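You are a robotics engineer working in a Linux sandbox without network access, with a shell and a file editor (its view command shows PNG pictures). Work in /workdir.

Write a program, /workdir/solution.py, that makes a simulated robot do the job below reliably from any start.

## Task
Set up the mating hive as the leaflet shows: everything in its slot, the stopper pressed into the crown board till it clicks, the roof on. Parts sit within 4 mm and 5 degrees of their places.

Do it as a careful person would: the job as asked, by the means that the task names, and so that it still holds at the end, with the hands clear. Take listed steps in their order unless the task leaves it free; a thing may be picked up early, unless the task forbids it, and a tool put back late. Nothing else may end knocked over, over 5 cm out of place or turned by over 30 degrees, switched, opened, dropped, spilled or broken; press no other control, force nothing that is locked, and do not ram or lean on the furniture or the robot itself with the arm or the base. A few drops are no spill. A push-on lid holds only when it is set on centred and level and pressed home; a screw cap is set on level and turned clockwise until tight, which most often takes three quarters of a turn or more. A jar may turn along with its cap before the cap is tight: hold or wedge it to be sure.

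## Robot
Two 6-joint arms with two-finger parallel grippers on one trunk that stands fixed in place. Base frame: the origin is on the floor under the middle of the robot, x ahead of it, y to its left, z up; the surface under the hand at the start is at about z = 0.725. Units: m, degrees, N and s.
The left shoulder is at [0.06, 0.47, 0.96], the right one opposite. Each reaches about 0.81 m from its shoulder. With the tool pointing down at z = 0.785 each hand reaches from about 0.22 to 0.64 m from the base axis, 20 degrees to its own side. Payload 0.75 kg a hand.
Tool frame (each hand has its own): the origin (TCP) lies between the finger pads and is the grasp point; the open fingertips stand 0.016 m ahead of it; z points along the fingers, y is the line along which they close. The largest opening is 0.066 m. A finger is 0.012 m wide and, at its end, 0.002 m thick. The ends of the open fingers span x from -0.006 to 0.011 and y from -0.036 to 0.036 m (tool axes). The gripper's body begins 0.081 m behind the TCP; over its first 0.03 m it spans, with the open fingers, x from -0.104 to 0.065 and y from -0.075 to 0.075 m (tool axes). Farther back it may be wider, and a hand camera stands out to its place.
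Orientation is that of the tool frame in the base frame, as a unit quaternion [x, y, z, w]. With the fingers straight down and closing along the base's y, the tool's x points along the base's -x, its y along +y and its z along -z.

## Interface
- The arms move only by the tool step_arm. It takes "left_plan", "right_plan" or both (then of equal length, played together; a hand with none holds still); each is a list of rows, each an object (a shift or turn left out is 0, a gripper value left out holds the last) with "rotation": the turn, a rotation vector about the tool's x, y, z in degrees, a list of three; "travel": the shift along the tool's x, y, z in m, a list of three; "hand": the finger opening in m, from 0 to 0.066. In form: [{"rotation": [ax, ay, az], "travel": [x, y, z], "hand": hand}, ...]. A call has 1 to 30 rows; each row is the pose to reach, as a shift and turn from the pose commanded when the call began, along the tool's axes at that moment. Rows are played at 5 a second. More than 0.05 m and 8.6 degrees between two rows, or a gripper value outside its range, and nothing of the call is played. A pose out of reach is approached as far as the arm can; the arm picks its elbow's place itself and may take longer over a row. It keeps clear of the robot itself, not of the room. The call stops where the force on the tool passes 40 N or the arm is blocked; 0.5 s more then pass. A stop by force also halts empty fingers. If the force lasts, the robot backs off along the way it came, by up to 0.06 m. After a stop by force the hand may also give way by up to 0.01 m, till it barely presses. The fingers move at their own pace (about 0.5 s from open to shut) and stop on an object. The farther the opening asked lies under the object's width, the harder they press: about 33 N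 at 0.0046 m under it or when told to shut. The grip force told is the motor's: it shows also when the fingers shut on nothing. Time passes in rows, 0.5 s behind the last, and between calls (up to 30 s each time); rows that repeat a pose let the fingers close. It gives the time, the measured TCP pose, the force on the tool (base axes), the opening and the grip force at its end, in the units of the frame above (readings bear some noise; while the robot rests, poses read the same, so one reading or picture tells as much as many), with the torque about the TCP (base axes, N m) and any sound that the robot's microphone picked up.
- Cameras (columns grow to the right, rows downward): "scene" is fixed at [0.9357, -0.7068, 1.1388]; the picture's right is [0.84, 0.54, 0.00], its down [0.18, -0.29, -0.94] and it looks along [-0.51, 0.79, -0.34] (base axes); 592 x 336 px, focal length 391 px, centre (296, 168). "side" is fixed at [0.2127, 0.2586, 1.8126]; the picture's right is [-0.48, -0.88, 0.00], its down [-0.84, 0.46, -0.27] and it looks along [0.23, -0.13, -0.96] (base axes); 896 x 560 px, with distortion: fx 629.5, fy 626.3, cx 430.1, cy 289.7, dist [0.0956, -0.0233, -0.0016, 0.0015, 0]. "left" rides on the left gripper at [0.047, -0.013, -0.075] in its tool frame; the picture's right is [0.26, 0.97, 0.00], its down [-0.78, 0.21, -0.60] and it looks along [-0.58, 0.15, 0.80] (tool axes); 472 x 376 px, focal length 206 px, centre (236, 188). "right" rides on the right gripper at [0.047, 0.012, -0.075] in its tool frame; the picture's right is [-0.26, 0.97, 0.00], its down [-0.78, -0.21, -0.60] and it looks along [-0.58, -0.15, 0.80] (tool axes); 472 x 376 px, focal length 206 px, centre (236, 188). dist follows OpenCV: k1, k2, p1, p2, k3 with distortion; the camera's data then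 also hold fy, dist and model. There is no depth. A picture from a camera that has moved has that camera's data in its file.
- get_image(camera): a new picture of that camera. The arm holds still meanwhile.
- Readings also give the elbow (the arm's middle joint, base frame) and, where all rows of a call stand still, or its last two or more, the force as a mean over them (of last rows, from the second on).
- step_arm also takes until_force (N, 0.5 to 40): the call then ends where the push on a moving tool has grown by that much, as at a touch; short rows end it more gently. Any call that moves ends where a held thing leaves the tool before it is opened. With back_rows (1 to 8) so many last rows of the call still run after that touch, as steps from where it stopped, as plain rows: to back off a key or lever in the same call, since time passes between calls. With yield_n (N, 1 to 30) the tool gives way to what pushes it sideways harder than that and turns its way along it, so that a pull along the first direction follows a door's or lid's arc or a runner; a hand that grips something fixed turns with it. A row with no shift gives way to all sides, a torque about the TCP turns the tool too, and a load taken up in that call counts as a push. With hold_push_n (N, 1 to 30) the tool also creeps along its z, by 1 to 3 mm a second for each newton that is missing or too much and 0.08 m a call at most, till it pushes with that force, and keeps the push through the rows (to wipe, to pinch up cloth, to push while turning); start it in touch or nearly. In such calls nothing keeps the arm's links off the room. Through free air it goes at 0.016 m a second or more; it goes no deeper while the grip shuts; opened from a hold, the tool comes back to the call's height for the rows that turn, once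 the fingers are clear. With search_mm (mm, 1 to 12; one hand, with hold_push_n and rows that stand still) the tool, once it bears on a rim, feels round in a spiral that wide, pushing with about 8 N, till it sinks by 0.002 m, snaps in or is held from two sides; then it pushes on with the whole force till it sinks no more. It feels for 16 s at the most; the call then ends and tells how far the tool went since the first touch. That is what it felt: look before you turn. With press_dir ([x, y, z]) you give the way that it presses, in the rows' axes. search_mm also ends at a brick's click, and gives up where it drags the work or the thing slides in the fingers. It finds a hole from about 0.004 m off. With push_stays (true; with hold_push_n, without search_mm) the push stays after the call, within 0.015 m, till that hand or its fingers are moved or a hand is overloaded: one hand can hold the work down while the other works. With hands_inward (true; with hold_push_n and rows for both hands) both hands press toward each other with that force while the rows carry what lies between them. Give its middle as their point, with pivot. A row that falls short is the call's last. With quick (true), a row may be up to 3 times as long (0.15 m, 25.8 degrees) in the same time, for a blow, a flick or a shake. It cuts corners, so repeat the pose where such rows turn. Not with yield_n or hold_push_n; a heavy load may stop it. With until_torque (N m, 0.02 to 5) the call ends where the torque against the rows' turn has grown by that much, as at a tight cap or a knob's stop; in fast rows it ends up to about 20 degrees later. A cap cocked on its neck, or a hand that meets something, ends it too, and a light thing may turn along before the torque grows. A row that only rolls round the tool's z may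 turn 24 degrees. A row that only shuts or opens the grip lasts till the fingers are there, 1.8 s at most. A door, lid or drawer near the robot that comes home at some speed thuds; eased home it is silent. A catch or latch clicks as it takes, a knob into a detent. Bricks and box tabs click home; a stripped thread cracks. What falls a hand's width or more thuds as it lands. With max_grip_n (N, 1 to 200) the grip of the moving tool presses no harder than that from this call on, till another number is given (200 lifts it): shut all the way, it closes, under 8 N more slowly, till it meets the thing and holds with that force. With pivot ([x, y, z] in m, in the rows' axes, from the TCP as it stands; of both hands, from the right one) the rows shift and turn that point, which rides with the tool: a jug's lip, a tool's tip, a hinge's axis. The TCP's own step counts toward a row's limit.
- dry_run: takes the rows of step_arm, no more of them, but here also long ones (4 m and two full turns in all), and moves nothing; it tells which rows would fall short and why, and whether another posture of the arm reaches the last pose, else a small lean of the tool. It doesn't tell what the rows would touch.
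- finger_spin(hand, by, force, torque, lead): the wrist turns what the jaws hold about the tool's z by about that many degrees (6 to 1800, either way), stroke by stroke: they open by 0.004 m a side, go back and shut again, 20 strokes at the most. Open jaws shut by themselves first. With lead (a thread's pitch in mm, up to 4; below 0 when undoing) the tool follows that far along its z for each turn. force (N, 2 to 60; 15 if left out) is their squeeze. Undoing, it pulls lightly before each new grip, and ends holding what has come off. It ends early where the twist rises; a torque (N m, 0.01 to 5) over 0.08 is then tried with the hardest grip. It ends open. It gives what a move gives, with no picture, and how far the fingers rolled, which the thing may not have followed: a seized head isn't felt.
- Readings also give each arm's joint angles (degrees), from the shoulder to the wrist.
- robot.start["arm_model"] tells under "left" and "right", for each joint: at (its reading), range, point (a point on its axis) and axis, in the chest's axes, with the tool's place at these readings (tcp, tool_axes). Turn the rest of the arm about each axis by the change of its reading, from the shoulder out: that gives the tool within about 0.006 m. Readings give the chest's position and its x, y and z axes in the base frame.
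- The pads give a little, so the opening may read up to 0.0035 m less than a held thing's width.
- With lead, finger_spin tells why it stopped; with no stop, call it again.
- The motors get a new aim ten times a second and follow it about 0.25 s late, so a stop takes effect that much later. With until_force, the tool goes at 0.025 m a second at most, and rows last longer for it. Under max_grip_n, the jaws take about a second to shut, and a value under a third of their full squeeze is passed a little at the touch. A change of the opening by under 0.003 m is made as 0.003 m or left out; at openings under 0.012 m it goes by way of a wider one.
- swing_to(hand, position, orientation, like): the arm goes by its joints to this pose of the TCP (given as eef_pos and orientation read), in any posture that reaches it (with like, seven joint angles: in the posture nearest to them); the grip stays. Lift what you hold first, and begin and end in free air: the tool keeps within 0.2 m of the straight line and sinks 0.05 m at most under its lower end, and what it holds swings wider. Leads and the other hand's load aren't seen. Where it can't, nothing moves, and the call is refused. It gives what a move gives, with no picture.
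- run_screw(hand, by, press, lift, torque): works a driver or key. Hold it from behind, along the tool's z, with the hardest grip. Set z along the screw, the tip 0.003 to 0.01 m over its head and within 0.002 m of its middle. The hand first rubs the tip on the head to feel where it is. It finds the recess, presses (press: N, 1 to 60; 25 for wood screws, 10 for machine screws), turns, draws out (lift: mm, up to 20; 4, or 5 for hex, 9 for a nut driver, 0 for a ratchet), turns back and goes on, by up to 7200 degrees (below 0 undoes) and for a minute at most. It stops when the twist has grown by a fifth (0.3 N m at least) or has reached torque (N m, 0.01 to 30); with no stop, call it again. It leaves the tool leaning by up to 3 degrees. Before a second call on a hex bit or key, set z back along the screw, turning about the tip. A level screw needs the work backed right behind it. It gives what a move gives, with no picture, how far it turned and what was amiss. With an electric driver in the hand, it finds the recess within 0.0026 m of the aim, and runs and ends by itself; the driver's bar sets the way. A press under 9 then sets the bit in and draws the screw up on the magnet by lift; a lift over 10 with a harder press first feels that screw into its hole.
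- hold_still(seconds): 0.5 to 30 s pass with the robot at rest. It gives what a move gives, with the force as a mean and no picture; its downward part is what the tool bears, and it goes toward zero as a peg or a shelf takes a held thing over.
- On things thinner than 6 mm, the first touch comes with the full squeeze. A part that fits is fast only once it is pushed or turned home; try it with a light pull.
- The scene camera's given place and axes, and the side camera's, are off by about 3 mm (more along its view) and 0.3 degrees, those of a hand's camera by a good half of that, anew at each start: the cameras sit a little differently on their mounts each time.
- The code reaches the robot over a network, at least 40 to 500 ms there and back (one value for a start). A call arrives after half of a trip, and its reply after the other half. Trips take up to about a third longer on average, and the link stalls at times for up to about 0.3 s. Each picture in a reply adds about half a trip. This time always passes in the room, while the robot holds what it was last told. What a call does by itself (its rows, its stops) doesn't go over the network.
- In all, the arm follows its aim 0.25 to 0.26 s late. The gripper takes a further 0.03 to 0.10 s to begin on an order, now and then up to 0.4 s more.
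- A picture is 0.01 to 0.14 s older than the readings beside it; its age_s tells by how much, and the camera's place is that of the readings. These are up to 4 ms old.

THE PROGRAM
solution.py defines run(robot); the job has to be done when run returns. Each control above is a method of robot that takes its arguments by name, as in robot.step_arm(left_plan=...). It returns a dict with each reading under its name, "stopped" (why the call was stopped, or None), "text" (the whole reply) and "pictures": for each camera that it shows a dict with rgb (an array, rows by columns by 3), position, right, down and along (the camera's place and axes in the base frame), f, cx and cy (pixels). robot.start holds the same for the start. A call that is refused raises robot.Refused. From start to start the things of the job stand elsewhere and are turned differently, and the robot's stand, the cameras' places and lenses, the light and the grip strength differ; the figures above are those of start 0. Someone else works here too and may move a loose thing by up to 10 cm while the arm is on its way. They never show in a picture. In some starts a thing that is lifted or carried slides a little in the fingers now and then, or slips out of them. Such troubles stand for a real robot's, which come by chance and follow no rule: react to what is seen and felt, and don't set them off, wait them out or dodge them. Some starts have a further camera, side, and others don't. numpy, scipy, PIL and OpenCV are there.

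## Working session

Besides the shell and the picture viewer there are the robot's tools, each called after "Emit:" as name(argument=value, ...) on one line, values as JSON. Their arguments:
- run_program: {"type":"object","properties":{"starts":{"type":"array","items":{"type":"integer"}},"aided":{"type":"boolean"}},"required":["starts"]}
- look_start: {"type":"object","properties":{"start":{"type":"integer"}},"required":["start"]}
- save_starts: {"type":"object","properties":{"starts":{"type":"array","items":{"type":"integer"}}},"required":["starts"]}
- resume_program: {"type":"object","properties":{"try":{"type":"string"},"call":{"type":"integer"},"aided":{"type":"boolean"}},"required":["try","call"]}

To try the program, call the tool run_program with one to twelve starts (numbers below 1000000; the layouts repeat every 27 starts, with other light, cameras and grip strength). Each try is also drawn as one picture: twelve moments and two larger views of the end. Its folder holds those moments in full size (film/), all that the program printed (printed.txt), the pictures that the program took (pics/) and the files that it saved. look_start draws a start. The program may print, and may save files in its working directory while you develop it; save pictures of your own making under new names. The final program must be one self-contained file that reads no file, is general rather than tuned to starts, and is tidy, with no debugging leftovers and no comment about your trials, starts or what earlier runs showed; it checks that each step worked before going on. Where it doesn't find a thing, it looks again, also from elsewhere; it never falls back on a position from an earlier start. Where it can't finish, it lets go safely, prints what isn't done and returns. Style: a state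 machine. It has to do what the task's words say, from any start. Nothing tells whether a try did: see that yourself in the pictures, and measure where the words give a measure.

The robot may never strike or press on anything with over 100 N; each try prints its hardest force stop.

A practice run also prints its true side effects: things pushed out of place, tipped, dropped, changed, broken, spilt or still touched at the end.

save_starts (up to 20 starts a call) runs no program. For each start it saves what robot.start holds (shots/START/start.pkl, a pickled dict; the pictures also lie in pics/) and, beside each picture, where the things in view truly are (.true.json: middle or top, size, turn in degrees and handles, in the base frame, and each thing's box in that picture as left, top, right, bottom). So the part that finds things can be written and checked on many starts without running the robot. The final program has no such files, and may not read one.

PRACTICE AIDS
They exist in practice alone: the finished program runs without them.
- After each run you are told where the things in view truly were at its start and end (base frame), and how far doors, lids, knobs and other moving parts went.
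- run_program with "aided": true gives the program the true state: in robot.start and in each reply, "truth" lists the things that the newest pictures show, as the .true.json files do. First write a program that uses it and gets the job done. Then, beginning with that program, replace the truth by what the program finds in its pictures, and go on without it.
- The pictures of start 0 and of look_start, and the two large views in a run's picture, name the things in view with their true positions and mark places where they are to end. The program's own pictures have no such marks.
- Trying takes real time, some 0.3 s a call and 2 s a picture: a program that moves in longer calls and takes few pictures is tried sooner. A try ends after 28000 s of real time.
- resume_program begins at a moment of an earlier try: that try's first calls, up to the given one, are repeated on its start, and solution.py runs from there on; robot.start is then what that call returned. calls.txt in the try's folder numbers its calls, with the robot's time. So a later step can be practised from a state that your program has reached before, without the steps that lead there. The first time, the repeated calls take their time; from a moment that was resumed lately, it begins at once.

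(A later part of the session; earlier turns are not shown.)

```bash
cd /workdir; ls runs | tail -20; cut -c1-220 runs/063_start3023/log.txt | head -220
```

```text
062_start3005
062_start3006
062_start3007
062_start3008
062_start3009
062_start3010
062_start3011
062_start3012
063_start3001
063_start3013
063_start3014
063_start3015
063_start3016
063_start3017
063_start3018
063_start3019
063_start3020
063_start3021
063_start3022
063_start3023
   3     5s spot mating hive 1 True 0.77/308 [ 0.52 -0.02  0.78] 1.0s hive[20.  8.  0.] y+3 t0/0
   3     5s spot crown board 1 True 0.74/147 [0.64 0.34 0.74] 0.3s board[-1. 18.  0.] y+4 t0/0
   5    13s match l hive 0.71/225 board 0.70/145  0.2s hive[21. 12.  0.] y+3 t0/0 board[ 3. 18.  0.] y+3 t0/0
   5    13s spot fondant feeder 1 True 0.59/65 [0.33 0.01 0.77] 0.3s feeder[20.  3.  0.] y+3 t0/0
   7    19s match l hive 0.77/118 board 0.77/109 feeder 0.65/52  0.3s hive[22. 12.  0.] y+3 t0/0 board[ 3. 19.  0.] y+3 t0/0
   7    19s spot hive roof 1 True 0.54/188 [0.33 0.3  0.76] 0.4s roof[ 6.  3. -0.] y+2 t0/0
   9    28s match l hive 0.68/140 roof 0.54/168 board 0.76/104 feeder 0.60/49  0.5s hive[23. 11.  0.] y+2 t0/0 roof[12.  5. -0.] y+1 t0/0
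  11    33s match l hive 0.55/188 roof 0.38/89 board 0.79/153 feeder 0.58/42  0.5s hive[19. 11.  0.] y+1 t0/0 roof[12.  7. -0.] y+1 t0/0
  15    43s match r hive 0.78/355 roof 0.54/21 feeder 0.69/36  0.4s hive[ 7. -1.  0.] y-1 t0/0 roof[11.  1. -0.] y-1 t0/0
  15    43s spot frame holder 1 True 0.53/145 [ 0.53 -0.27  0.74] 2.4s holder[ 2. -2.  0.] y-1 t0/0
  17    50s match r hive 0.76/250 roof 0.65/47 holder 0.51/220 board 0.74/69 feeder 0.74/53 exclud 0.42/33 fr1 0.83/126 fr2 0.76/55 fr3 0.73/67 fr4 0.59/76  1.3s hive[ 5. -1.  0.] y-0 t0/0 roof[ 8. -1. -0.] y-1 t0/0
  19    56s match r hive 0.77/156 holder 0.50/109 feeder 0.00/5 exclud 0.40/20 fr2 0.73/27 fr3 0.53/56 fr4 0.65/52  0.8s hive[ 6. -0.  0.] y-0 t0/0 roof[ 8. -0. -0.] y-1 t0/0
  21    62s match r hive 0.69/145 roof 0.70/83 holder 0.59/86 board 0.74/38 feeder 0.64/45 exclud 0.64/18 fr1 0.71/72 fr2 0.56/76 fr3 0.52/65 fr4 0.61/31  1.3s hive[7. 0. 0.] y-0 t0/0 roof[ 8. -1. -0.] y-1 t0/0
  23    68s match r hive 0.63/218 roof 0.58/55 holder 0.48/62 board 0.74/70 feeder 0.62/48 exclud 0.68/57 fr1 0.83/91 fr2 0.75/93 fr3 0.68/100 fr4 0.58/103  1.3s hive[ 6. -0.  0.] y-0 t0/0 roof[ 8. -2. -0.] y-1 t0/0
  24    75s spot mating hive 10 True 0.73/827 [ 0.5  -0.03  0.78] 5.0s hive[ 5. -1.  0.] y+0 t0/0
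  24    75s spot leaflet 10 True 0.52/302 [ 0.75 -0.1   0.86] 2.0s 
  24    75s spot slide holder 10 True 0.78/236 [ 0.36 -0.3   0.74] 1.9s holder[3. 1. 0.] y+0 t0/0
  24    75s spot stopper 10 True 0.75/75 [ 0.39 -0.42  0.74] 1.4s stoppe[4. 1. 0.] y-50 t0/0
  24    75s spot entrance slide 10 True 0.55/157 [ 0.59 -0.41  0.73] 10.3s slide[3. 1. 1.] y+1 t64/64
  26   103s match r leafle 0.60/36 holder 0.43/73 exclud 0.68/59 fr2 0.63/61 fr3 0.72/124 fr4 0.88/132  0.8s hive[3. 1. 0.] y+0 t0/0 roof[ 3. -1. -0.] y-0 t0/0
  29   112s match r leafle 0.88/71 holder 0.40/136 feeder 0.32/14 holder 0.72/43 stoppe 0.77/34 exclud 0.66/68 fr2 0.67/11 fr3 0.84/47 fr4 0.79/87  1.0s hive[3. 1. 0.] y+0 t0/0 roof[ 3. -1. -0.] y-0 t0/0
  29   112s spot entrance slide 2 True 0.63/115 [ 0.59 -0.41  0.73] 8.7s slide[ 3. -0.  1.] y-0 t64/64
  29   112s ALL hive[3. 1. 0.] y+0 t0/0 roof[ 3. -1. -0.] y-0 t0/0 holder[3. 1. 0.] y-0 t0/0 board[3. 1. 0.] y-0 t0/0 feeder[ 3. -1.  0.] y-0 t0/0 holder[2. 0. 0.] y+0 t0/0 slide[ 3. -0.  1.] y-0 t64/64 stoppe[ 2. -0.  0
Sliding the hive within reach
  29   112s take right mating hive tilt 15 q [ 49.  52.  56. -10.  83. 142.] w 14.0
  32   140s match r hive 0.72/301 feeder 0.76/84 fr1 0.76/14 fr2 0.77/26  0.5s hive[3. 0. 0.] y+0 t0/0 feeder[3. 0. 0.] y+0 t0/0
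  36   150s match r hive 0.53/225  0.2s hive[ 3. -0.  0.] y+0 t0/0
  40   158s    lower True [-0.  -0.4  1. ] miss 0.6 F [-0.7, 0.1, 2.0]
  41   160s    width 13.8
  43   165s match r hive 0.42/139  0.2s hive[ 2. -0. -1.] y+0 t1/1
  45   169s match r hive 0.50/141  0.2s hive[ 3. -1.  0.] y+0 t1/1
  47   173s match r hive 0.47/138  0.2s hive[ 3. -1.  0.] y+0 t0/0
  55   188s match r hive 0.71/656  0.3s hive[ 3. -1. -0.] y+0 t0/0
Sliding the hive within reach
  55   188s take right mating hive tilt 15 q [  47.   46.   69.  -15.   58. -114.] w 14.0
  58   215s match r hive 0.67/570 feeder 0.69/88 fr1 0.75/64 fr2 0.66/35  0.4s hive[ 4. -1. -0.] y-0 t0/0 feeder[3. 0. 0.] y-0 t0/0
  61   220s match r hive 0.60/402  0.2s hive[ 4. -1. -0.] y-0 t0/0
  64   227s    lower True [ 0.7 -0.4 -0.3] miss 0.9 F [-3.8, -4.1, 0.8]
  65   228s    width 13.8
  67   230s match r hive 0.51/144  0.2s hive[ 3. -0.  0.] y-0 t0/0
  75   246s match r hive 0.68/600  0.2s hive[4. 0. 0.] y-0 t0/0
Taking the entrance slide
  75   246s take right entrance slide tilt 26 q [ -1.  43.  92.  36.  31. 108.] w 50.0
  79   261s match r holder 0.43/123 slide 0.52/103 stoppe 0.39/16 exclud 0.59/115 fr3 0.73/38 fr4 0.81/173  0.5s holder[3. 1. 0.] y-0 t0/0 slide[3. 0. 1.] y-0 t64/64
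  81   264s match r slide 0.57/166  0.1s slide[3. 0. 2.] y-0 t64/64
  84   271s    lower True [-0.5 -0.7  0.3] miss 0.9 F [-3.4, -0.8, 3.1]
  85   273s    width 49.0
  88   278s match r slide 0.68/158  0.1s slide[3. 0. 1.] y-1 t64/64
Passing it to the other hand
  89   285s take left entrance slide tilt 64 q [-33.   3. 101. -68.  52.  89.] w 16.0
  92   290s match lr slide 0.53/183  0.2s slide[ 4.  0. -1.] y-1 t19/19
  96   296s match lr slide 0.54/179  0.2s slide[ 4.  0. -1.] y-1 t19/19
  98   302s    lower True [ 0.2 -0.1 -0.8] miss 0.4 F [-1.9, 2.2, -0.2]
 101   308s    width 14.9
 102   308s match l slide 0.43/135  0.1s slide[ 7. -2. -6.] y-1 t20/19
 106   320s match lr slide 0.51/239 hive 0.72/988 | off [  0.7 -28.2  67.3] [-1.9  0.5 -0.1]  1.0s slide[ 6. -3.  1.] y-1 t2/2 hive[ 6. -3.  0.] y-0 t0/0
 109   328s    lower True [ 0.  -0.4  0.7] miss 0.6 F [-7.1, 3.1, 0.5]
 111   328s match lr slide 0.49/148 hive 0.72/901 | off [-0.2 -3.6 37.4] [-0.   0.1 -0.2]  0.8s slide[ 6. -2.  0.] y-1 t0/0 hive[ 6. -2.  0.] y-0 t0/0
 112   331s    lower True [ 0.7 -0.2  0. ] miss 0.8 F [-6.0, 2.8, 2.1]
 114   331s match lr slide 0.49/147 hive 0.71/910 | off [-0.5  0.5 34.8] [ 0.7 -0.1  0.2]  0.8s slide[ 7. -3. -0.] y-0 t1/0 hive[ 6. -2.  0.] y-0 t0/0
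 120   343s    lower True [ 0.5  0.2 -1.3] miss 0.7 F [5.0, -2.2, -0.2]
 122   343s match lr slide 0.52/136 hive 0.71/883 | off [-0.6 -0.1 27.4] [0.6 0.1 0.1]  0.9s slide[ 7. -3. -1.] y-0 t1/0 hive[ 6. -3.  0.] y-0 t0/0
 127   354s    lower True [ 0.8 -0.4  1.9] miss 1.1 F [-9.5, 3.2, 2.7]
 129   354s match lr slide 0.52/113 hive 0.71/857 | off [-0.9 -0.4  2.4] [ 0.5  0.3 -0.2]  0.8s slide[ 6. -1.  0.] y-1 t1/1 hive[ 6. -2.  0.] y-0 t0/0
 136   365s match lr slide 0.40/157 hive 0.71/949 | off [-0.9  1.  -0.3] [ 2.3 -0.  -0.3]  0.8s slide[ 6. -2. -1.] y-1 t2/2 hive[ 5. -2.  0.] y-0 t0/0
Taking the queen excluder
 136   365s take right queen excluder tilt 20 q [  17.   26.  104.  -14.   33. -155.] w 4.0
 140   381s match r holder 0.68/115 holder 0.82/120 stoppe 0.72/34 exclud 0.55/123 fr1 0.80/178 fr2 0.83/170 fr3 0.84/181 fr4 0.75/127  0.9s holder[ 4. -1.  0.] y-0 t0/0 holder[3. 1. 0.] y-0 t0/0
 143   386s match r exclud 0.47/143 holder 0.51/99  0.2s exclud[ 3. -1.  2.] y-0 t3/2 holder[ 4. -1.  0.] y-0 t0/0
 146   392s    lower True [-0.5  0.2 -0.6] miss 0.6 F [-3.8, -1.1, 1.2]
 147   394s    width 2.9
 150   399s match r exclud 0.61/73  0.1s exclud[ 4. -0.  1.] y+1 t3/3
 156   423s match rl exclud 0.50/137 hive 0.71/1169 | off [ -0.6   2.9 123.6] [ 0.5 -0.3 -0.6]  0.9s exclud[ 5. -3.  1.] y+0 t1/1 hive[ 6. -2.  0.] y-0 t0/0
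 160   431s    lower False [0.5 0.9 5.3] miss 3.0 F [6.7, 5.9, -0.1]
 162   431s match rl exclud 0.49/131 hive 0.71/1168 | off [ -0.7  -1.6 115. ] [-0.5  0.5 -0. ]  1.0s exclud[ 5. -3. -0.] y-0 t1/1 hive[ 6. -3.  0.] y-0 t0/0
 169   444s    lower True [ 0.6 -0.6 -2.1] miss 1.2 F [-4.9, -5.9, -1.3]
 171   444s match rl exclud 0.49/124 hive 0.71/1113 | off [ -0.3   0.4 100.3] [-0.1 -0.   0.1]  1.0s exclud[ 5. -2.  0.] y-0 t0/0 hive[ 6. -2.  0.] y-0 t0/0
 174   451s    lower True [-0.1  0.6  0.7] miss 0.8 F [-4.3, -4.0, -1.2]
 176   451s match rl exclud 0.47/122 hive 0.71/1074 | off [-0.1 -0.4 96.7] [ 0.1  0.1 -0. ]  1.0s exclud[ 6. -3. -0.] y-0 t0/0 hive[ 6. -2.  0.] y-0 t0/0
 183   466s    lower True [ 0.1 -0.2  0.7] miss 0.6 F [-0.1, -1.2, 1.7]
 185   466s match rl exclud 0.26/82 hive 0.67/712 | off [0.3 0.2 0.7] [0.  0.1 0.2]  0.7s exclud[ 5. -3.  1.] y-0 t0/0 hive[ 6. -2.  0.] y-0 t0/0
 192   477s match rl exclud 0.38/140 hive 0.71/1044 | off [ 0.5 -0.4 -0.4] [ 0.2 -0.1  0.1]  1.0s exclud[ 6. -2. -0.] y-0 t0/0 hive[ 6. -2.  0.] y-0 t0/0
Taking the fondant feeder
 192   477s take left fondant feeder tilt 10 q [-63.  38.  81.   6.  52. 145.] w 8.0
 196   494s match l hive 0.89/68 feeder 0.81/215  0.2s hive[ 6. -2.  0.] y-0 t0/0 feeder[ 6. -0.  0.] y-0 t0/0
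 199   499s match l feeder 0.79/157  0.2s feeder[ 6. -1.  0.] y-0 t0/0
 201   504s    lower True [-0.4  0.4  1. ] miss 0.7 F [-1.3, 2.5, 1.8]
 202   505s    width 7.6
 205   511s match l feeder 0.70/143  0.3s feeder[ 5. -1. -0.] y-0 t0/0
 209   522s match lr feeder 0.57/268 hive 0.76/740 | off [  0.8   0.2 122.6] [-0.1 -0.2 -0. ]  1.4s feeder[ 6. -1.  0.] y-0 t0/0 hive[ 6. -3.  0.] y-0 t0/0
 210   526s    lower True [-0.5  0.8  0.9] miss 1.1 F [7.3, -10.7, -1.8]
 212   526s match lr feeder 0.58/273 hive 0.76/727 | off [  0.8  -0.4 110.4] [0.  0.1 0.1]  1.3s feeder[ 6. -1. -0.] y-0 t0/0 hive[ 6. -3.  0.] y-0 t0/0
 216   535s    lower True [ 0.5  0.6 -0.3] miss 0.9 F [0.8, -0.7, -1.2]
 218   535s match lr feeder 0.56/278 hive 0.76/708 | off [ -0.8  -0.6 101.7] [0.  0.1 0.1]  1.1s feeder[ 6. -1.  0.] y-0 t0/0 hive[ 6. -3.  0.] y-0 t0/0
 222   543s    lower True [ 0.5 -0.3 -1.2] miss 0.7 F [1.2, -1.6, -2.0]
 224   543s match lr feeder 0.56/269 hive 0.76/720 | off [-0.3  0.3 95.2] [-0.  -0.1 -0. ]  1.2s feeder[ 6. -1.  1.] y-0 t0/0 hive[ 6. -3.  0.] y-0 t0/0
 225   547s    lower True [ 0.4 -0.3  1.9] miss 0.8 F [5.7, -9.1, -3.9]
 227   547s match lr feeder 0.56/265 hive 0.75/717 | off [-0.6  0.2 93.3] [-0.  0. -0.]  1.3s feeder[ 6. -1. -0.] y-0 t0/0 hive[ 6. -2.  0.] y-0 t0/0
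 229   552s    lower True [-0.5 -0.  -0. ] miss 0.6 F [0.4, -0.6, -1.4]
 231   552s match lr feeder 0.56/261 hive 0.75/726 | off [ 0.7  0.3 84.2] [ 0.  -0.1  0.1]  1.3s feeder[ 7. -1.  1.] y-0 t0/0 hive[ 6. -2.  0.] y-0 t0/0
 235   563s    lower True [0.2 0.5 0.2] miss 1.0 F [-1.9, 2.1, 3.0]
 237   563s match lr feeder 0.57/181 hive 0.71/724 | off [-0.4 -0.4  0.1] [-0.   0.1  0.4]  1.2s feeder[ 5. -2. -0.] y-0 t0/0 hive[ 6. -2.  0.] y-0 t0/0
 244   574s match lr feeder 0.68/260 hive 0.75/1003 | off [-0.9  0.3  0.1] [0.1 0.1 0.2]  1.2s feeder[ 6. -2.  1.] y-0 t0/0 hive[ 6. -2.  0.] y-0 t0/0
Taking the comb frame 1
 244   574s take right comb frame 1 tilt 30 q [  38.   33.   93.  -33.   34. -119.] w 18.0
 249   595s match r hive 0.74/423 holder 0.57/157 holder 0.59/35 exclud 0.44/19 fr1 0.80/117 fr2 0.68/121 fr3 0.75/178 fr4 0.70/188  0.9s hive[ 5. -2.  0.] y-0 t0/0 holder[ 3. -3.  0.] y-1 t0/0
 252   600s match r fr1 0.72/174 holder 0.56/56  0.3s fr1[ 3. -2.  1.] y-1 t1/0 holder[ 3. -3.  0.] y-1 t0/0
 257   610s    lower True [-0.2 -0.5  0.4] miss 0.6 F [-3.9, -1.9, 2.4]
 258   611s    width 17.0
 261   617s match r fr1 0.55/85  0.1s fr1[ 3. -2.  1.] y-1 t1/1
 267   638s match rl fr1 0.62/322 hive 0.65/866 | off [ -1.8  -0.2 111.3] [0.3 0.9 0.8]  1.0s fr1[ 6. -2.  0.] y-0 t1/0 hive[ 7. -2.  0.] y-0 t0/0
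 279   661s    lower True [-0.2 -0.4  1.2] miss 0.9 F [1.6, 1.1, 1.5]
 281   661s match rl fr1 0.50/221 hive 0.65/968 | off [-0.4  0.6 20.2] [ 0.1  0.2 -0.3]  1.0s fr1[ 7. -2.  0.] y-1 t0/1 hive[ 7. -2.  0.] y-0 t0/0
 288   674s    lower True [-0.   0.1  1.2] miss 0.7 F [6.5, 5.8, -1.7]
 290   674s match rl fr1 0.53/201 hive 0.63/921 | off [-0.6 -0.4 14.1] [-0.2  0.4 -0. ]  1.0s fr1[ 7. -2.  0.] y-0 t0/1 hive[ 7. -2.  0.] y-0 t0/0
 296   685s    lower True [ 0.2  0.4 -0.8] miss 0.9 F [5.8, 4.8, -2.1]
 298   685s match rl fr1 0.54/168 hive 0.64/839 | off [-0.6 -1.5  5.4] [-0.8  0.6  0.1]  0.9s fr1[ 7. -1. -1.] y-0 t1/1 hive[ 6. -2.  0.] y-0 t0/0
 303   694s    lower True [ 0.2 -0.6  1.3] miss 1.0 F [1.1, 0.1, 2.6]
 305   694s match rl fr1 0.53/164 hive 0.63/785 | off [-0.9  0.3  1.1] [-0.   0.3 -0.2]  0.8s fr1[ 7. -2.  0.] y-0 t0/1 hive[ 6. -2.  0.] y-0 t0/0
 312   706s match rl fr1 0.57/246 hive 0.68/1250 | off [-3.8 -0.6  0.6] [-0.5  2.3 -0.1]  1.1s fr1[ 6. -2. -0.] y-0 t2/0 hive[ 6. -2.  0.] y-0 t0/0
Taking the comb frame 2
 312   706s take right comb frame 2 tilt 30 q [ 32.  30.  99. -31.  28.  56.] w 18.0
 314   714s match r holder 0.59/259 fr2 0.83/145 fr3 0.64/159 fr4 0.72/196  0.5s holder[ 4. -2.  0.] y-1 t0/0 holder[ 4. -1.  0.] y+0 t0/0
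 317   719s match r fr2 0.68/78 holder 0.57/218  0.3s fr2[ 3. -2.  1.] y-1 t0/0 holder[ 3. -2.  0.] y-1 t0/0
 321   727s    lower True [-0.4 -0.1 -0.8] miss 0.5 F [-3.0, -2.0, 1.5]
 322   729s    width 17.0
 325   734s match r fr2 0.42/116  0.1s fr2[ 3. -1. -0.] y-1 t0/0
 330   749s match rl fr2 0.50/279 hive 0.75/904 | off [  0.5  -0.4 111.1] [-0.1 -0.2  0.3]  0.8s fr2[ 5. -2.  0.] y-0 t0/0 hive[ 6. -2.  0.] y-1 t0/0
 336   762s    lower True [-0.1  0.2 -0.6] miss 0.4 F [-5.6, -4.6, 0.0]
 338   762s match rl fr2 0.25/158 hive 0.74/633 | off [-0.1 -0.6 18.8] [0.  0.2 0.2]  1.0s fr2[ 6. -2.  1.] y-0 t0/0 hive[ 6. -2.  0.] y-1 t0/0
 339   766s    lower True [-0.2  0.2  0.3] miss 0.4 F [0.2, 0.7, 0.9]
 341   766s match rl fr2 0.26/148 hive 0.73/626 | off [ 0.5  0.  12.5] [ 0.1  0.  -0.2]  0.9s fr2[ 5. -3.  0.] y-1 t0/0 hive[ 7. -3.  0.] y-1 t0/0
 342   769s    lower True [-0.5 -0.5  0.4] miss 1.1 F [-0.9, -0.9, 1.0]
 344   769s match rl fr2 0.35/126 hive 0.72/593 | off [0.5 1.9 6.8] [ 0.7  0.  -0.3]  0.9s fr2[ 4. -3.  1.] y-1 t1/0 hive[ 6. -3.  0.] y-1 t0/0
 347   772s match rl fr2 0.33/152 hive 0.72/587 | off [-0.2  2.   7.3] [ 0.8  0.3 -0.4]  0.8s fr2[ 5. -5.  1.] y-1 t1/1 hive[ 6. -3.  0.] y-1 t0/0
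 353   780s match rl fr2 0.35/111 hive 0.70/594 | off [ 0.7 -0.2  7. ] [-0.1 -0.3 -0.3]  0.9s fr2[ 5. -5.  2.] y-2 t0/2 hive[ 5. -3.  0.] y-1 t0/0
 357   788s    lower False [1.  0.9 2.5] miss 2.2 F [1.2, -0.9, 9.8]
 359   788s match rl fr2 0.45/103 hive 0.69/606 | off [-1.   1.9  2.3] [ 0.8  0.5 -0.3]  0.9s fr2[ 5. -4.  1.] y-1 t1/0 hive[ 6. -3.  0.] y-0 t0/0
 366   800s match rl fr2 0.57/136 hive 0.75/1012 | off [-1.3 -0.2  1.5] [0.5 0.2 0. ]  1.0s fr2[ 6. -3.  0.] y-0 t1/0 hive[ 6. -3.  0.] y-0 t0/0
Taking the comb frame 3
 366   800s take right comb frame 3 tilt 41 q [ 30.  26. 111. -75.  19.  96.] w 18.0
 368   807s match r holder 0.63/278 fr3 0.57/107 fr4 0.70/153  0.4s holder[ 4. -4.  0.] y-0 t0/0 holder[ 4. -2.  0.] y+0 t0/0
 371   812s match r fr3 0.52/118 holder 0.66/260  0.4s fr3[ 4. -4.  1.] y-1 t1/0 holder[ 5. -4.  0.] y-1 t0/0
 375   820s    lower True [-0.2 -1.   0.2] miss 1.1 F [-3.2, -2.2, 2.4]
 376   822s    width 17.0
 379   827s match r fr3 0.46/128  0.1s fr3[ 4. -2.  1.] y-1 t0/1
 384   840s match rl fr3 0.42/276 hive 0.72/783 | off [  0.2  -0.4 112.5] [-0.7  0.   0. ]  0.9s fr3[ 5. -3.  1.] y-1 t1/1 hive[ 6. -2.  0.] y-0 t0/0
 389   852s    lower True [ 0.3 -0.3 -0.7] miss 0.6 F [1.4, 1.2, 1.5]
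 391   852s match rl fr3 0.36/205 hive 0.70/715 | off [ 0.2 -0.3 17.3] [ 0.7  0.3 -0.2]  1.0s fr3[ 6. -3.  1.] y-1 t1/0 hive[ 7. -2.  0.] y-0 t0/0
 396   862s    lower True [0.5 0.4 1.5] miss 1.0 F [3.4, 1.3, -2.1]
 398   862s match rl fr3 0.39/191 hive 0.70/711 | off [-0.7 -0.8 14.4] [-0.3 -0.1 -0.3]  0.8s fr3[ 6. -2.  0.] y-1 t0/1 hive[ 7. -2.  0.] y+0 t0/0
 405   874s    lower True [-0.9 -0.7 -1.3] miss 1.6 F [-5.9, -5.2, 0.6]
 407   874s match rl fr3 0.34/136 hive 0.69/702 | off [1.3 0.4 4.7] [-0.3 -0.2 -0. ]  1.0s fr3[ 6. -2.  1.] y-1 t0/1 hive[ 6. -2.  0.] y+0 t0/0
 409   880s    lower True [-0.3 -0.1  1.4] miss 0.8 F [-1.6, -2.5, 2.5]
 411   880s match rl fr3 0.36/124 hive 0.69/685 | off [-0.   0.2  1.5] [0.  0.2 0.3]  1.0s fr3[ 6. -2.  1.] y-1 t0/0 hive[ 6. -2.  0.] y+0 t0/0
 418   891s match rl fr3 0.73/234 hive 0.72/1077 | off [-4.6  0.2  1.1] [-0.4  3.   0.6]  1.3s fr3[ 9. -4.  0.] y-0 t3/0 hive[ 7. -2.  0.] y+0 t0/0
Trouble: no way to take the comb frame 4
 420   912s match r hive 0.68/189 roof 0.55/47 leafle 0.82/67 holder 0.47/460 board 0.77/25 holder 0.80/84  1.0s hive[ 6. -1.  0.] y+0 t0/0 roof[  8. -10.  -0.] y-0 t0/0
 422   916s match r hive 0.84/144 leafle 0.91/71 holder 0.36/320 holder 0.42/7 stoppe 0.75/44  0.6s hive[ 6. -1.  0.] y+0 t0/0 roof[  8. -10.  -0.] y-0 t0/0
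 422   916s spot comb frame 4 2 True 0.76/350 [ 0.53 -0.32  0.78] 0.7s fr4[ 5. -2.  0.] y-0 t1/0
Trouble: no way to take the comb frame 4
 424   935s match r hive 0.71/181 roof 0.42/13 leafle 0.96/86 holder 0.61/390 board 0.36/5 holder 0.67/7 stoppe 0.69/54  0.7s hive[ 4. -1.  0.] y+0 t0/0 roof[ 6. -7. -0.] y-1 t0/0
 426   939s match r hive 0.73/91 leafle 0.83/52 holder 0.45/425 holder 0.76/34 stoppe 0.72/57 LOST ['hive roof'] 1.3s hive[ 4. -1.  0.] y+1 t0/0 roof[ 6. -6. -0.] y-1 t0/0
 426   939s spot comb frame 4 2 True 0.76/250 [ 0.53 -0.32  0.78] 1.0s fr4[ 4. -3.  2.] y-1 t1/0
 429   949s match l hive 0.73/310 leafle 0.29/76 holder 0.21/7 board 0.72/111  0.5s hive[5. 2. 0.] y-0 t0/0
 431   954s match l hive 0.68/250 leafle 0.33/65 holder 0.69/88 board 0.71/160 holder 0.72/33 stoppe 0.73/27 fr4 0.53/59  0.9s hive[6. 1. 0.] y+0 t0/0
 431   954s spot hive roof 1 True 0.53/105 [0.34 0.3  0.76] 0.5s roof[ 7.  1. -0.] y-1 t0/0
 433   960s match l hive 0.83/128 roof 0.53/192 board 0.72/111  0.6s hive[5. 1. 0.] y+0 t0/0 roof[ 6. -0. -0.] y-1 t0/0
 435   966s match l hive 0.64/128 roof 0.52/192 leafle 0.42/47 holder 0.46/31 board 0.76/94 holder 0.69/30 stoppe 0.52/23 fr4 0.50/27  1.0s hive[ 6. -0.  0.] y+0 t0/0 roof[ 7. -0. -0.] y-1 t0/0
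 437   971s match l hive 0.54/208 roof 0.38/74 leafle 0.87/51 holder 0.55/23 board 0.78/155 holder 0.68/21 stoppe 0.72/30 fr4 0.47/15  0.9s hive[ 6. -0.  0.] y+0 t0/0 roof[ 7. -0. -0.] y-1 t0/0
 440   982s match r hive 0.74/317 roof 0.45/11 leafle 0.54/163 holder 0.56/187 holder 0.71/67 stoppe 0.73/46 fr4 0.64/59  0.8s hive[ 1. -4.  0.] y-1 t0/0 roof[ 6. -2. -0.] y-1 t0/0
 442   987s match r hive 0.75/219 roof 0.68/44 leafle 0.72/86 holder 0.58/292 board 0.75/73 holder 0.69/49 fr4 0.70/86  0.9s hive[ 4. -2.  0.] y-0 t0/0 roof[ 6. -2. -0.] y-1 t0/0
 444   992s match r hive 0.81/126 leafle 0.57/74 holder 0.53/147 holder 0.82/93 stoppe 0.74/25 fr4 0.70/40  0.7s hive[ 4. -2.  0.] y-0 t0/0 roof[ 6. -2. -0.] y-1 t0/0
 446   998s match r hive 0.66/125 roof 0.72/85 leafle 0.46/56 holder 0.63/174 board 0.73/36 holder 0.72/70 stoppe 0.83/21 fr4 0.69/26  0.9s hive[ 5. -1.  0.] y-0 t0/0 roof[ 7. -3. -0.] y-1 t0/0
 448  1003s match r hive 0.67/173 roof 0.53/58 leafle 0.87/67 holder 0.62/209 board 0.76/60 holder 0.00/2 stoppe 0.74/29 fr4 0.71/73  1.0s hive[ 6. -1.  0.] y+0 t0/0 roof[ 8. -5. -0.] y-1 t0/0
Trouble: no way to take the comb frame 4
 451  1026s match r hive 0.89/21 leafle 0.81/97 holder 0.58/393  0.5s hive[ 6. -1.  0.] y+0 t0/0 roof[ 8. -5. -0.] y-1 t0/0
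 453  1030s match r leafle 0.47/98 holder 0.53/489  0.4s hive[ 5. -1.  0.] y+0 t0/0 roof[ 7. -5. -0.] y-1 t0/0
 453  1030s spot comb frame 4 2 True 0.75/278 [ 0.53 -0.32  0.78] 0.6s fr4[ 3. -3. -0.] y-0 t1/0
Trouble: no way to take the comb frame 4
 455  1045s match r hive 0.84/45 leafle 0.76/79 holder 0.57/481  0.3s hive[ 5. -1.  0.] y+0 t0/0 roof[ 6. -5. -0.] y-1 t0/0
 457  1049s match r hive 0.60/150 leafle 0.61/61 holder 0.48/500 board 0.76/28 stoppe 0.64/19  0.5s hive[ 5. -1.  0.] y+0 t0/0 roof[ 6. -6. -0.] y-1 t0/0
 457  1049s spot comb frame 4 2 True 0.79/284 [ 0.53 -0.32  0.78] 0.5s fr4[ 3. -3.  1.] y-0 t0/0
Trouble: no way to take the comb frame 4
 459  1062s match r hive 0.56/31 leafle 0.73/109 holder 0.52/392 holder 0.67/7  0.3s hive[ 5. -2.  0.] y+0 t0/0 roof[ 7. -5. -0.] y-1 t0/0
 461  1067s match r hive 0.76/254 leafle 0.74/78 holder 0.44/397 holder 0.71/130 stoppe 0.71/38  0.5s hive[ 5. -1.  0.] y+0 t0/0 roof[ 7. -5. -0.] y-1 t0/0
 461  1067s spot comb frame 4 2 True 0.77/287 [ 0.53 -0.32  0.78] 0.4s fr4[ 3. -2.  1.] y-0 t0/0
Trouble: no way to take the comb frame 4
 463  1078s match r hive 0.75/209 leafle 0.87/85 holder 0.57/437 holder 0.75/165  0.4s hive[ 5. -2.  0.] y-0 t0/0 roof[ 7. -5. -0.] y-1 t0/0
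 465  1085s match r hive 0.69/116 roof 0.62/22 leafle 0.71/61 holder 0.49/499 holder 0.78/21  0.4s hive[ 5. -2.  0.] y+0 t0/0 roof[ 7. -6. -0.] y-0 t0/0
 465  1085s spot comb frame 4 2 True 0.87/409 [ 0.53 -0.32  0.78] 0.4s fr4[ 3. -4.  1.] y-0 t1/0
Trouble: no way to take the comb frame 4
 467  1097s match r hive 0.91/35 leafle 0.72/145 holder 0.57/386  0.3s hive[ 6. -1.  0.] y+0 t0/0 roof[ 7. -4. -0.] y-0 t0/0
 469  1102s match r hive 0.53/67 leafle 0.55/139 holder 0.52/361 holder 0.79/17  0.3s hive[ 4. -1.  0.] y-0 t0/0 roof[ 6. -4. -0.] y-0 t0/0
 469  1102s spot comb frame 4 2 True 0.75/213 [ 0.53 -0.32  0.78] 0.4s fr4[ 4. -3.  1.] y-0 t0/0
Trouble: no way to take the comb frame 4
 471  1113s match r hive 0.90/32 leafle 0.82/82 holder 0.61/405  0.2s hive[ 4. -2.  0.] y-0 t0/0 roof[ 6. -4. -0.] y-0 t0/0
 473  1117s match r hive 0.65/105 leafle 0.46/81 holder 0.49/506 board 0.52/4  0.3s hive[ 5. -1.  0.] y-0 t0/0 roof[ 6. -4. -0.] y-0 t0/0
 473  1117s spot comb frame 4 2 True 0.84/255 [ 0.53 -0.32  0.78] 0.4s fr4[ 4. -2. -0.] y-0 t1/0
Trouble: no way to take the comb frame 4
 475  1131s match r hive 0.86/22 leafle 0.80/99 holder 0.59/395  0.4s hive[ 6. -1.  0.] y-0 t0/0 roof[ 6. -4. -0.] y-0 t0/0
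 478  1140s match r holder 0.48/446 holder 0.76/59 stoppe 0.80/32  0.4s hive[ 5. -1.  0.] y-0 t0/0 roof[ 6. -4. -0.] y-0 t0/0
 478  1140s spot comb frame 4 2 True 0.69/271 [ 0.53 -0.32  0.78] 0.6s fr4[ 4. -3.  1.] y-0 t1/0
Trouble: no way to take the comb frame 4
 480  1156s match r holder 0.49/450 holder 0.75/56 stoppe 0.76/35  0.3s hive[ 5. -1.  0.] y-0 t0/0 roof[ 6. -4. -0.] y-0 t0/0
 482  1160s match r leafle 0.81/70 holder 0.41/342 holder 0.70/162  0.3s hive[ 5. -1.  0.] y-0 t0/0 roof[ 6. -4. -0.] y-0 t0/0
 482  1160s spot comb frame 4 2 True 0.73/301 [ 0.53 -0.32  0.78] 0.6s fr4[ 4. -2.  1.] y-0 t0/0
Trouble: no way to take the comb frame 4
 484  1164s match r leafle 0.94/46 holder 0.50/326 holder 0.83/160 stoppe 0.01/9  0.3s hive[ 6. -1.  0.] y-0 t0/0 roof[ 6. -4. -0.] y-0 t0/0
 486  1169s match r hive 0.80/44 leafle 0.58/100 holder 0.49/478 holder 0.41/4 stoppe 0.70/57  0.4s hive[ 5. -1.  0.] y-0 t0/0 roof[ 6. -4. -0.] y-0 t0/0
 486  1169s spot comb frame 4 2 True 0.68/268 [ 0.53 -0.32  0.78] 0.5s fr4[ 4. -2.  0.] y-0 t0/0
Trouble: no way to take the comb frame 4
 488  1174s match r hive 0.67/32 leafle 0.74/85 holder 0.61/431 stoppe 0.66/58  0.4s hive[ 6. -1.  0.] y+0 t0/0 roof[ 6. -4. -0.] y-0 t0/0
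 490  1178s match r hive 0.69/125 leafle 0.74/72 holder 0.51/457 board 0.76/22 holder 0.61/10 stoppe 0.71/41  0.5s hive[ 5. -2.  0.] y+0 t0/0 roof[ 6. -4. -0.] y-0 t0/0
 490  1178s spot comb frame 4 2 True 0.80/264 [ 0.53 -0.32  0.78] 0.5s fr4[ 4. -2.  0.] y-1 t1/0
Trouble: no way to take the comb frame 4
 492  1183s match r hive 0.87/21 leafle 0.84/96 holder 0.61/359  0.4s hive[ 5. -2.  0.] y+0 t0/0 roof[ 6. -4. -0.] y-0 t0/0
 494  1187s match r hive 0.55/68 leafle 0.52/140 holder 0.54/362 holder 0.76/19  0.5s hive[ 5. -2.  0.] y+0 t0/0 roof[ 6. -4. -0.] y-0 t0/0
 494  1187s spot comb frame 4 2 True 0.86/277 [ 0.53 -0.32  0.78] 0.6s fr4[ 4. -2.  1.] y-0 t0/0
Trouble: no way to take the comb frame 4
```

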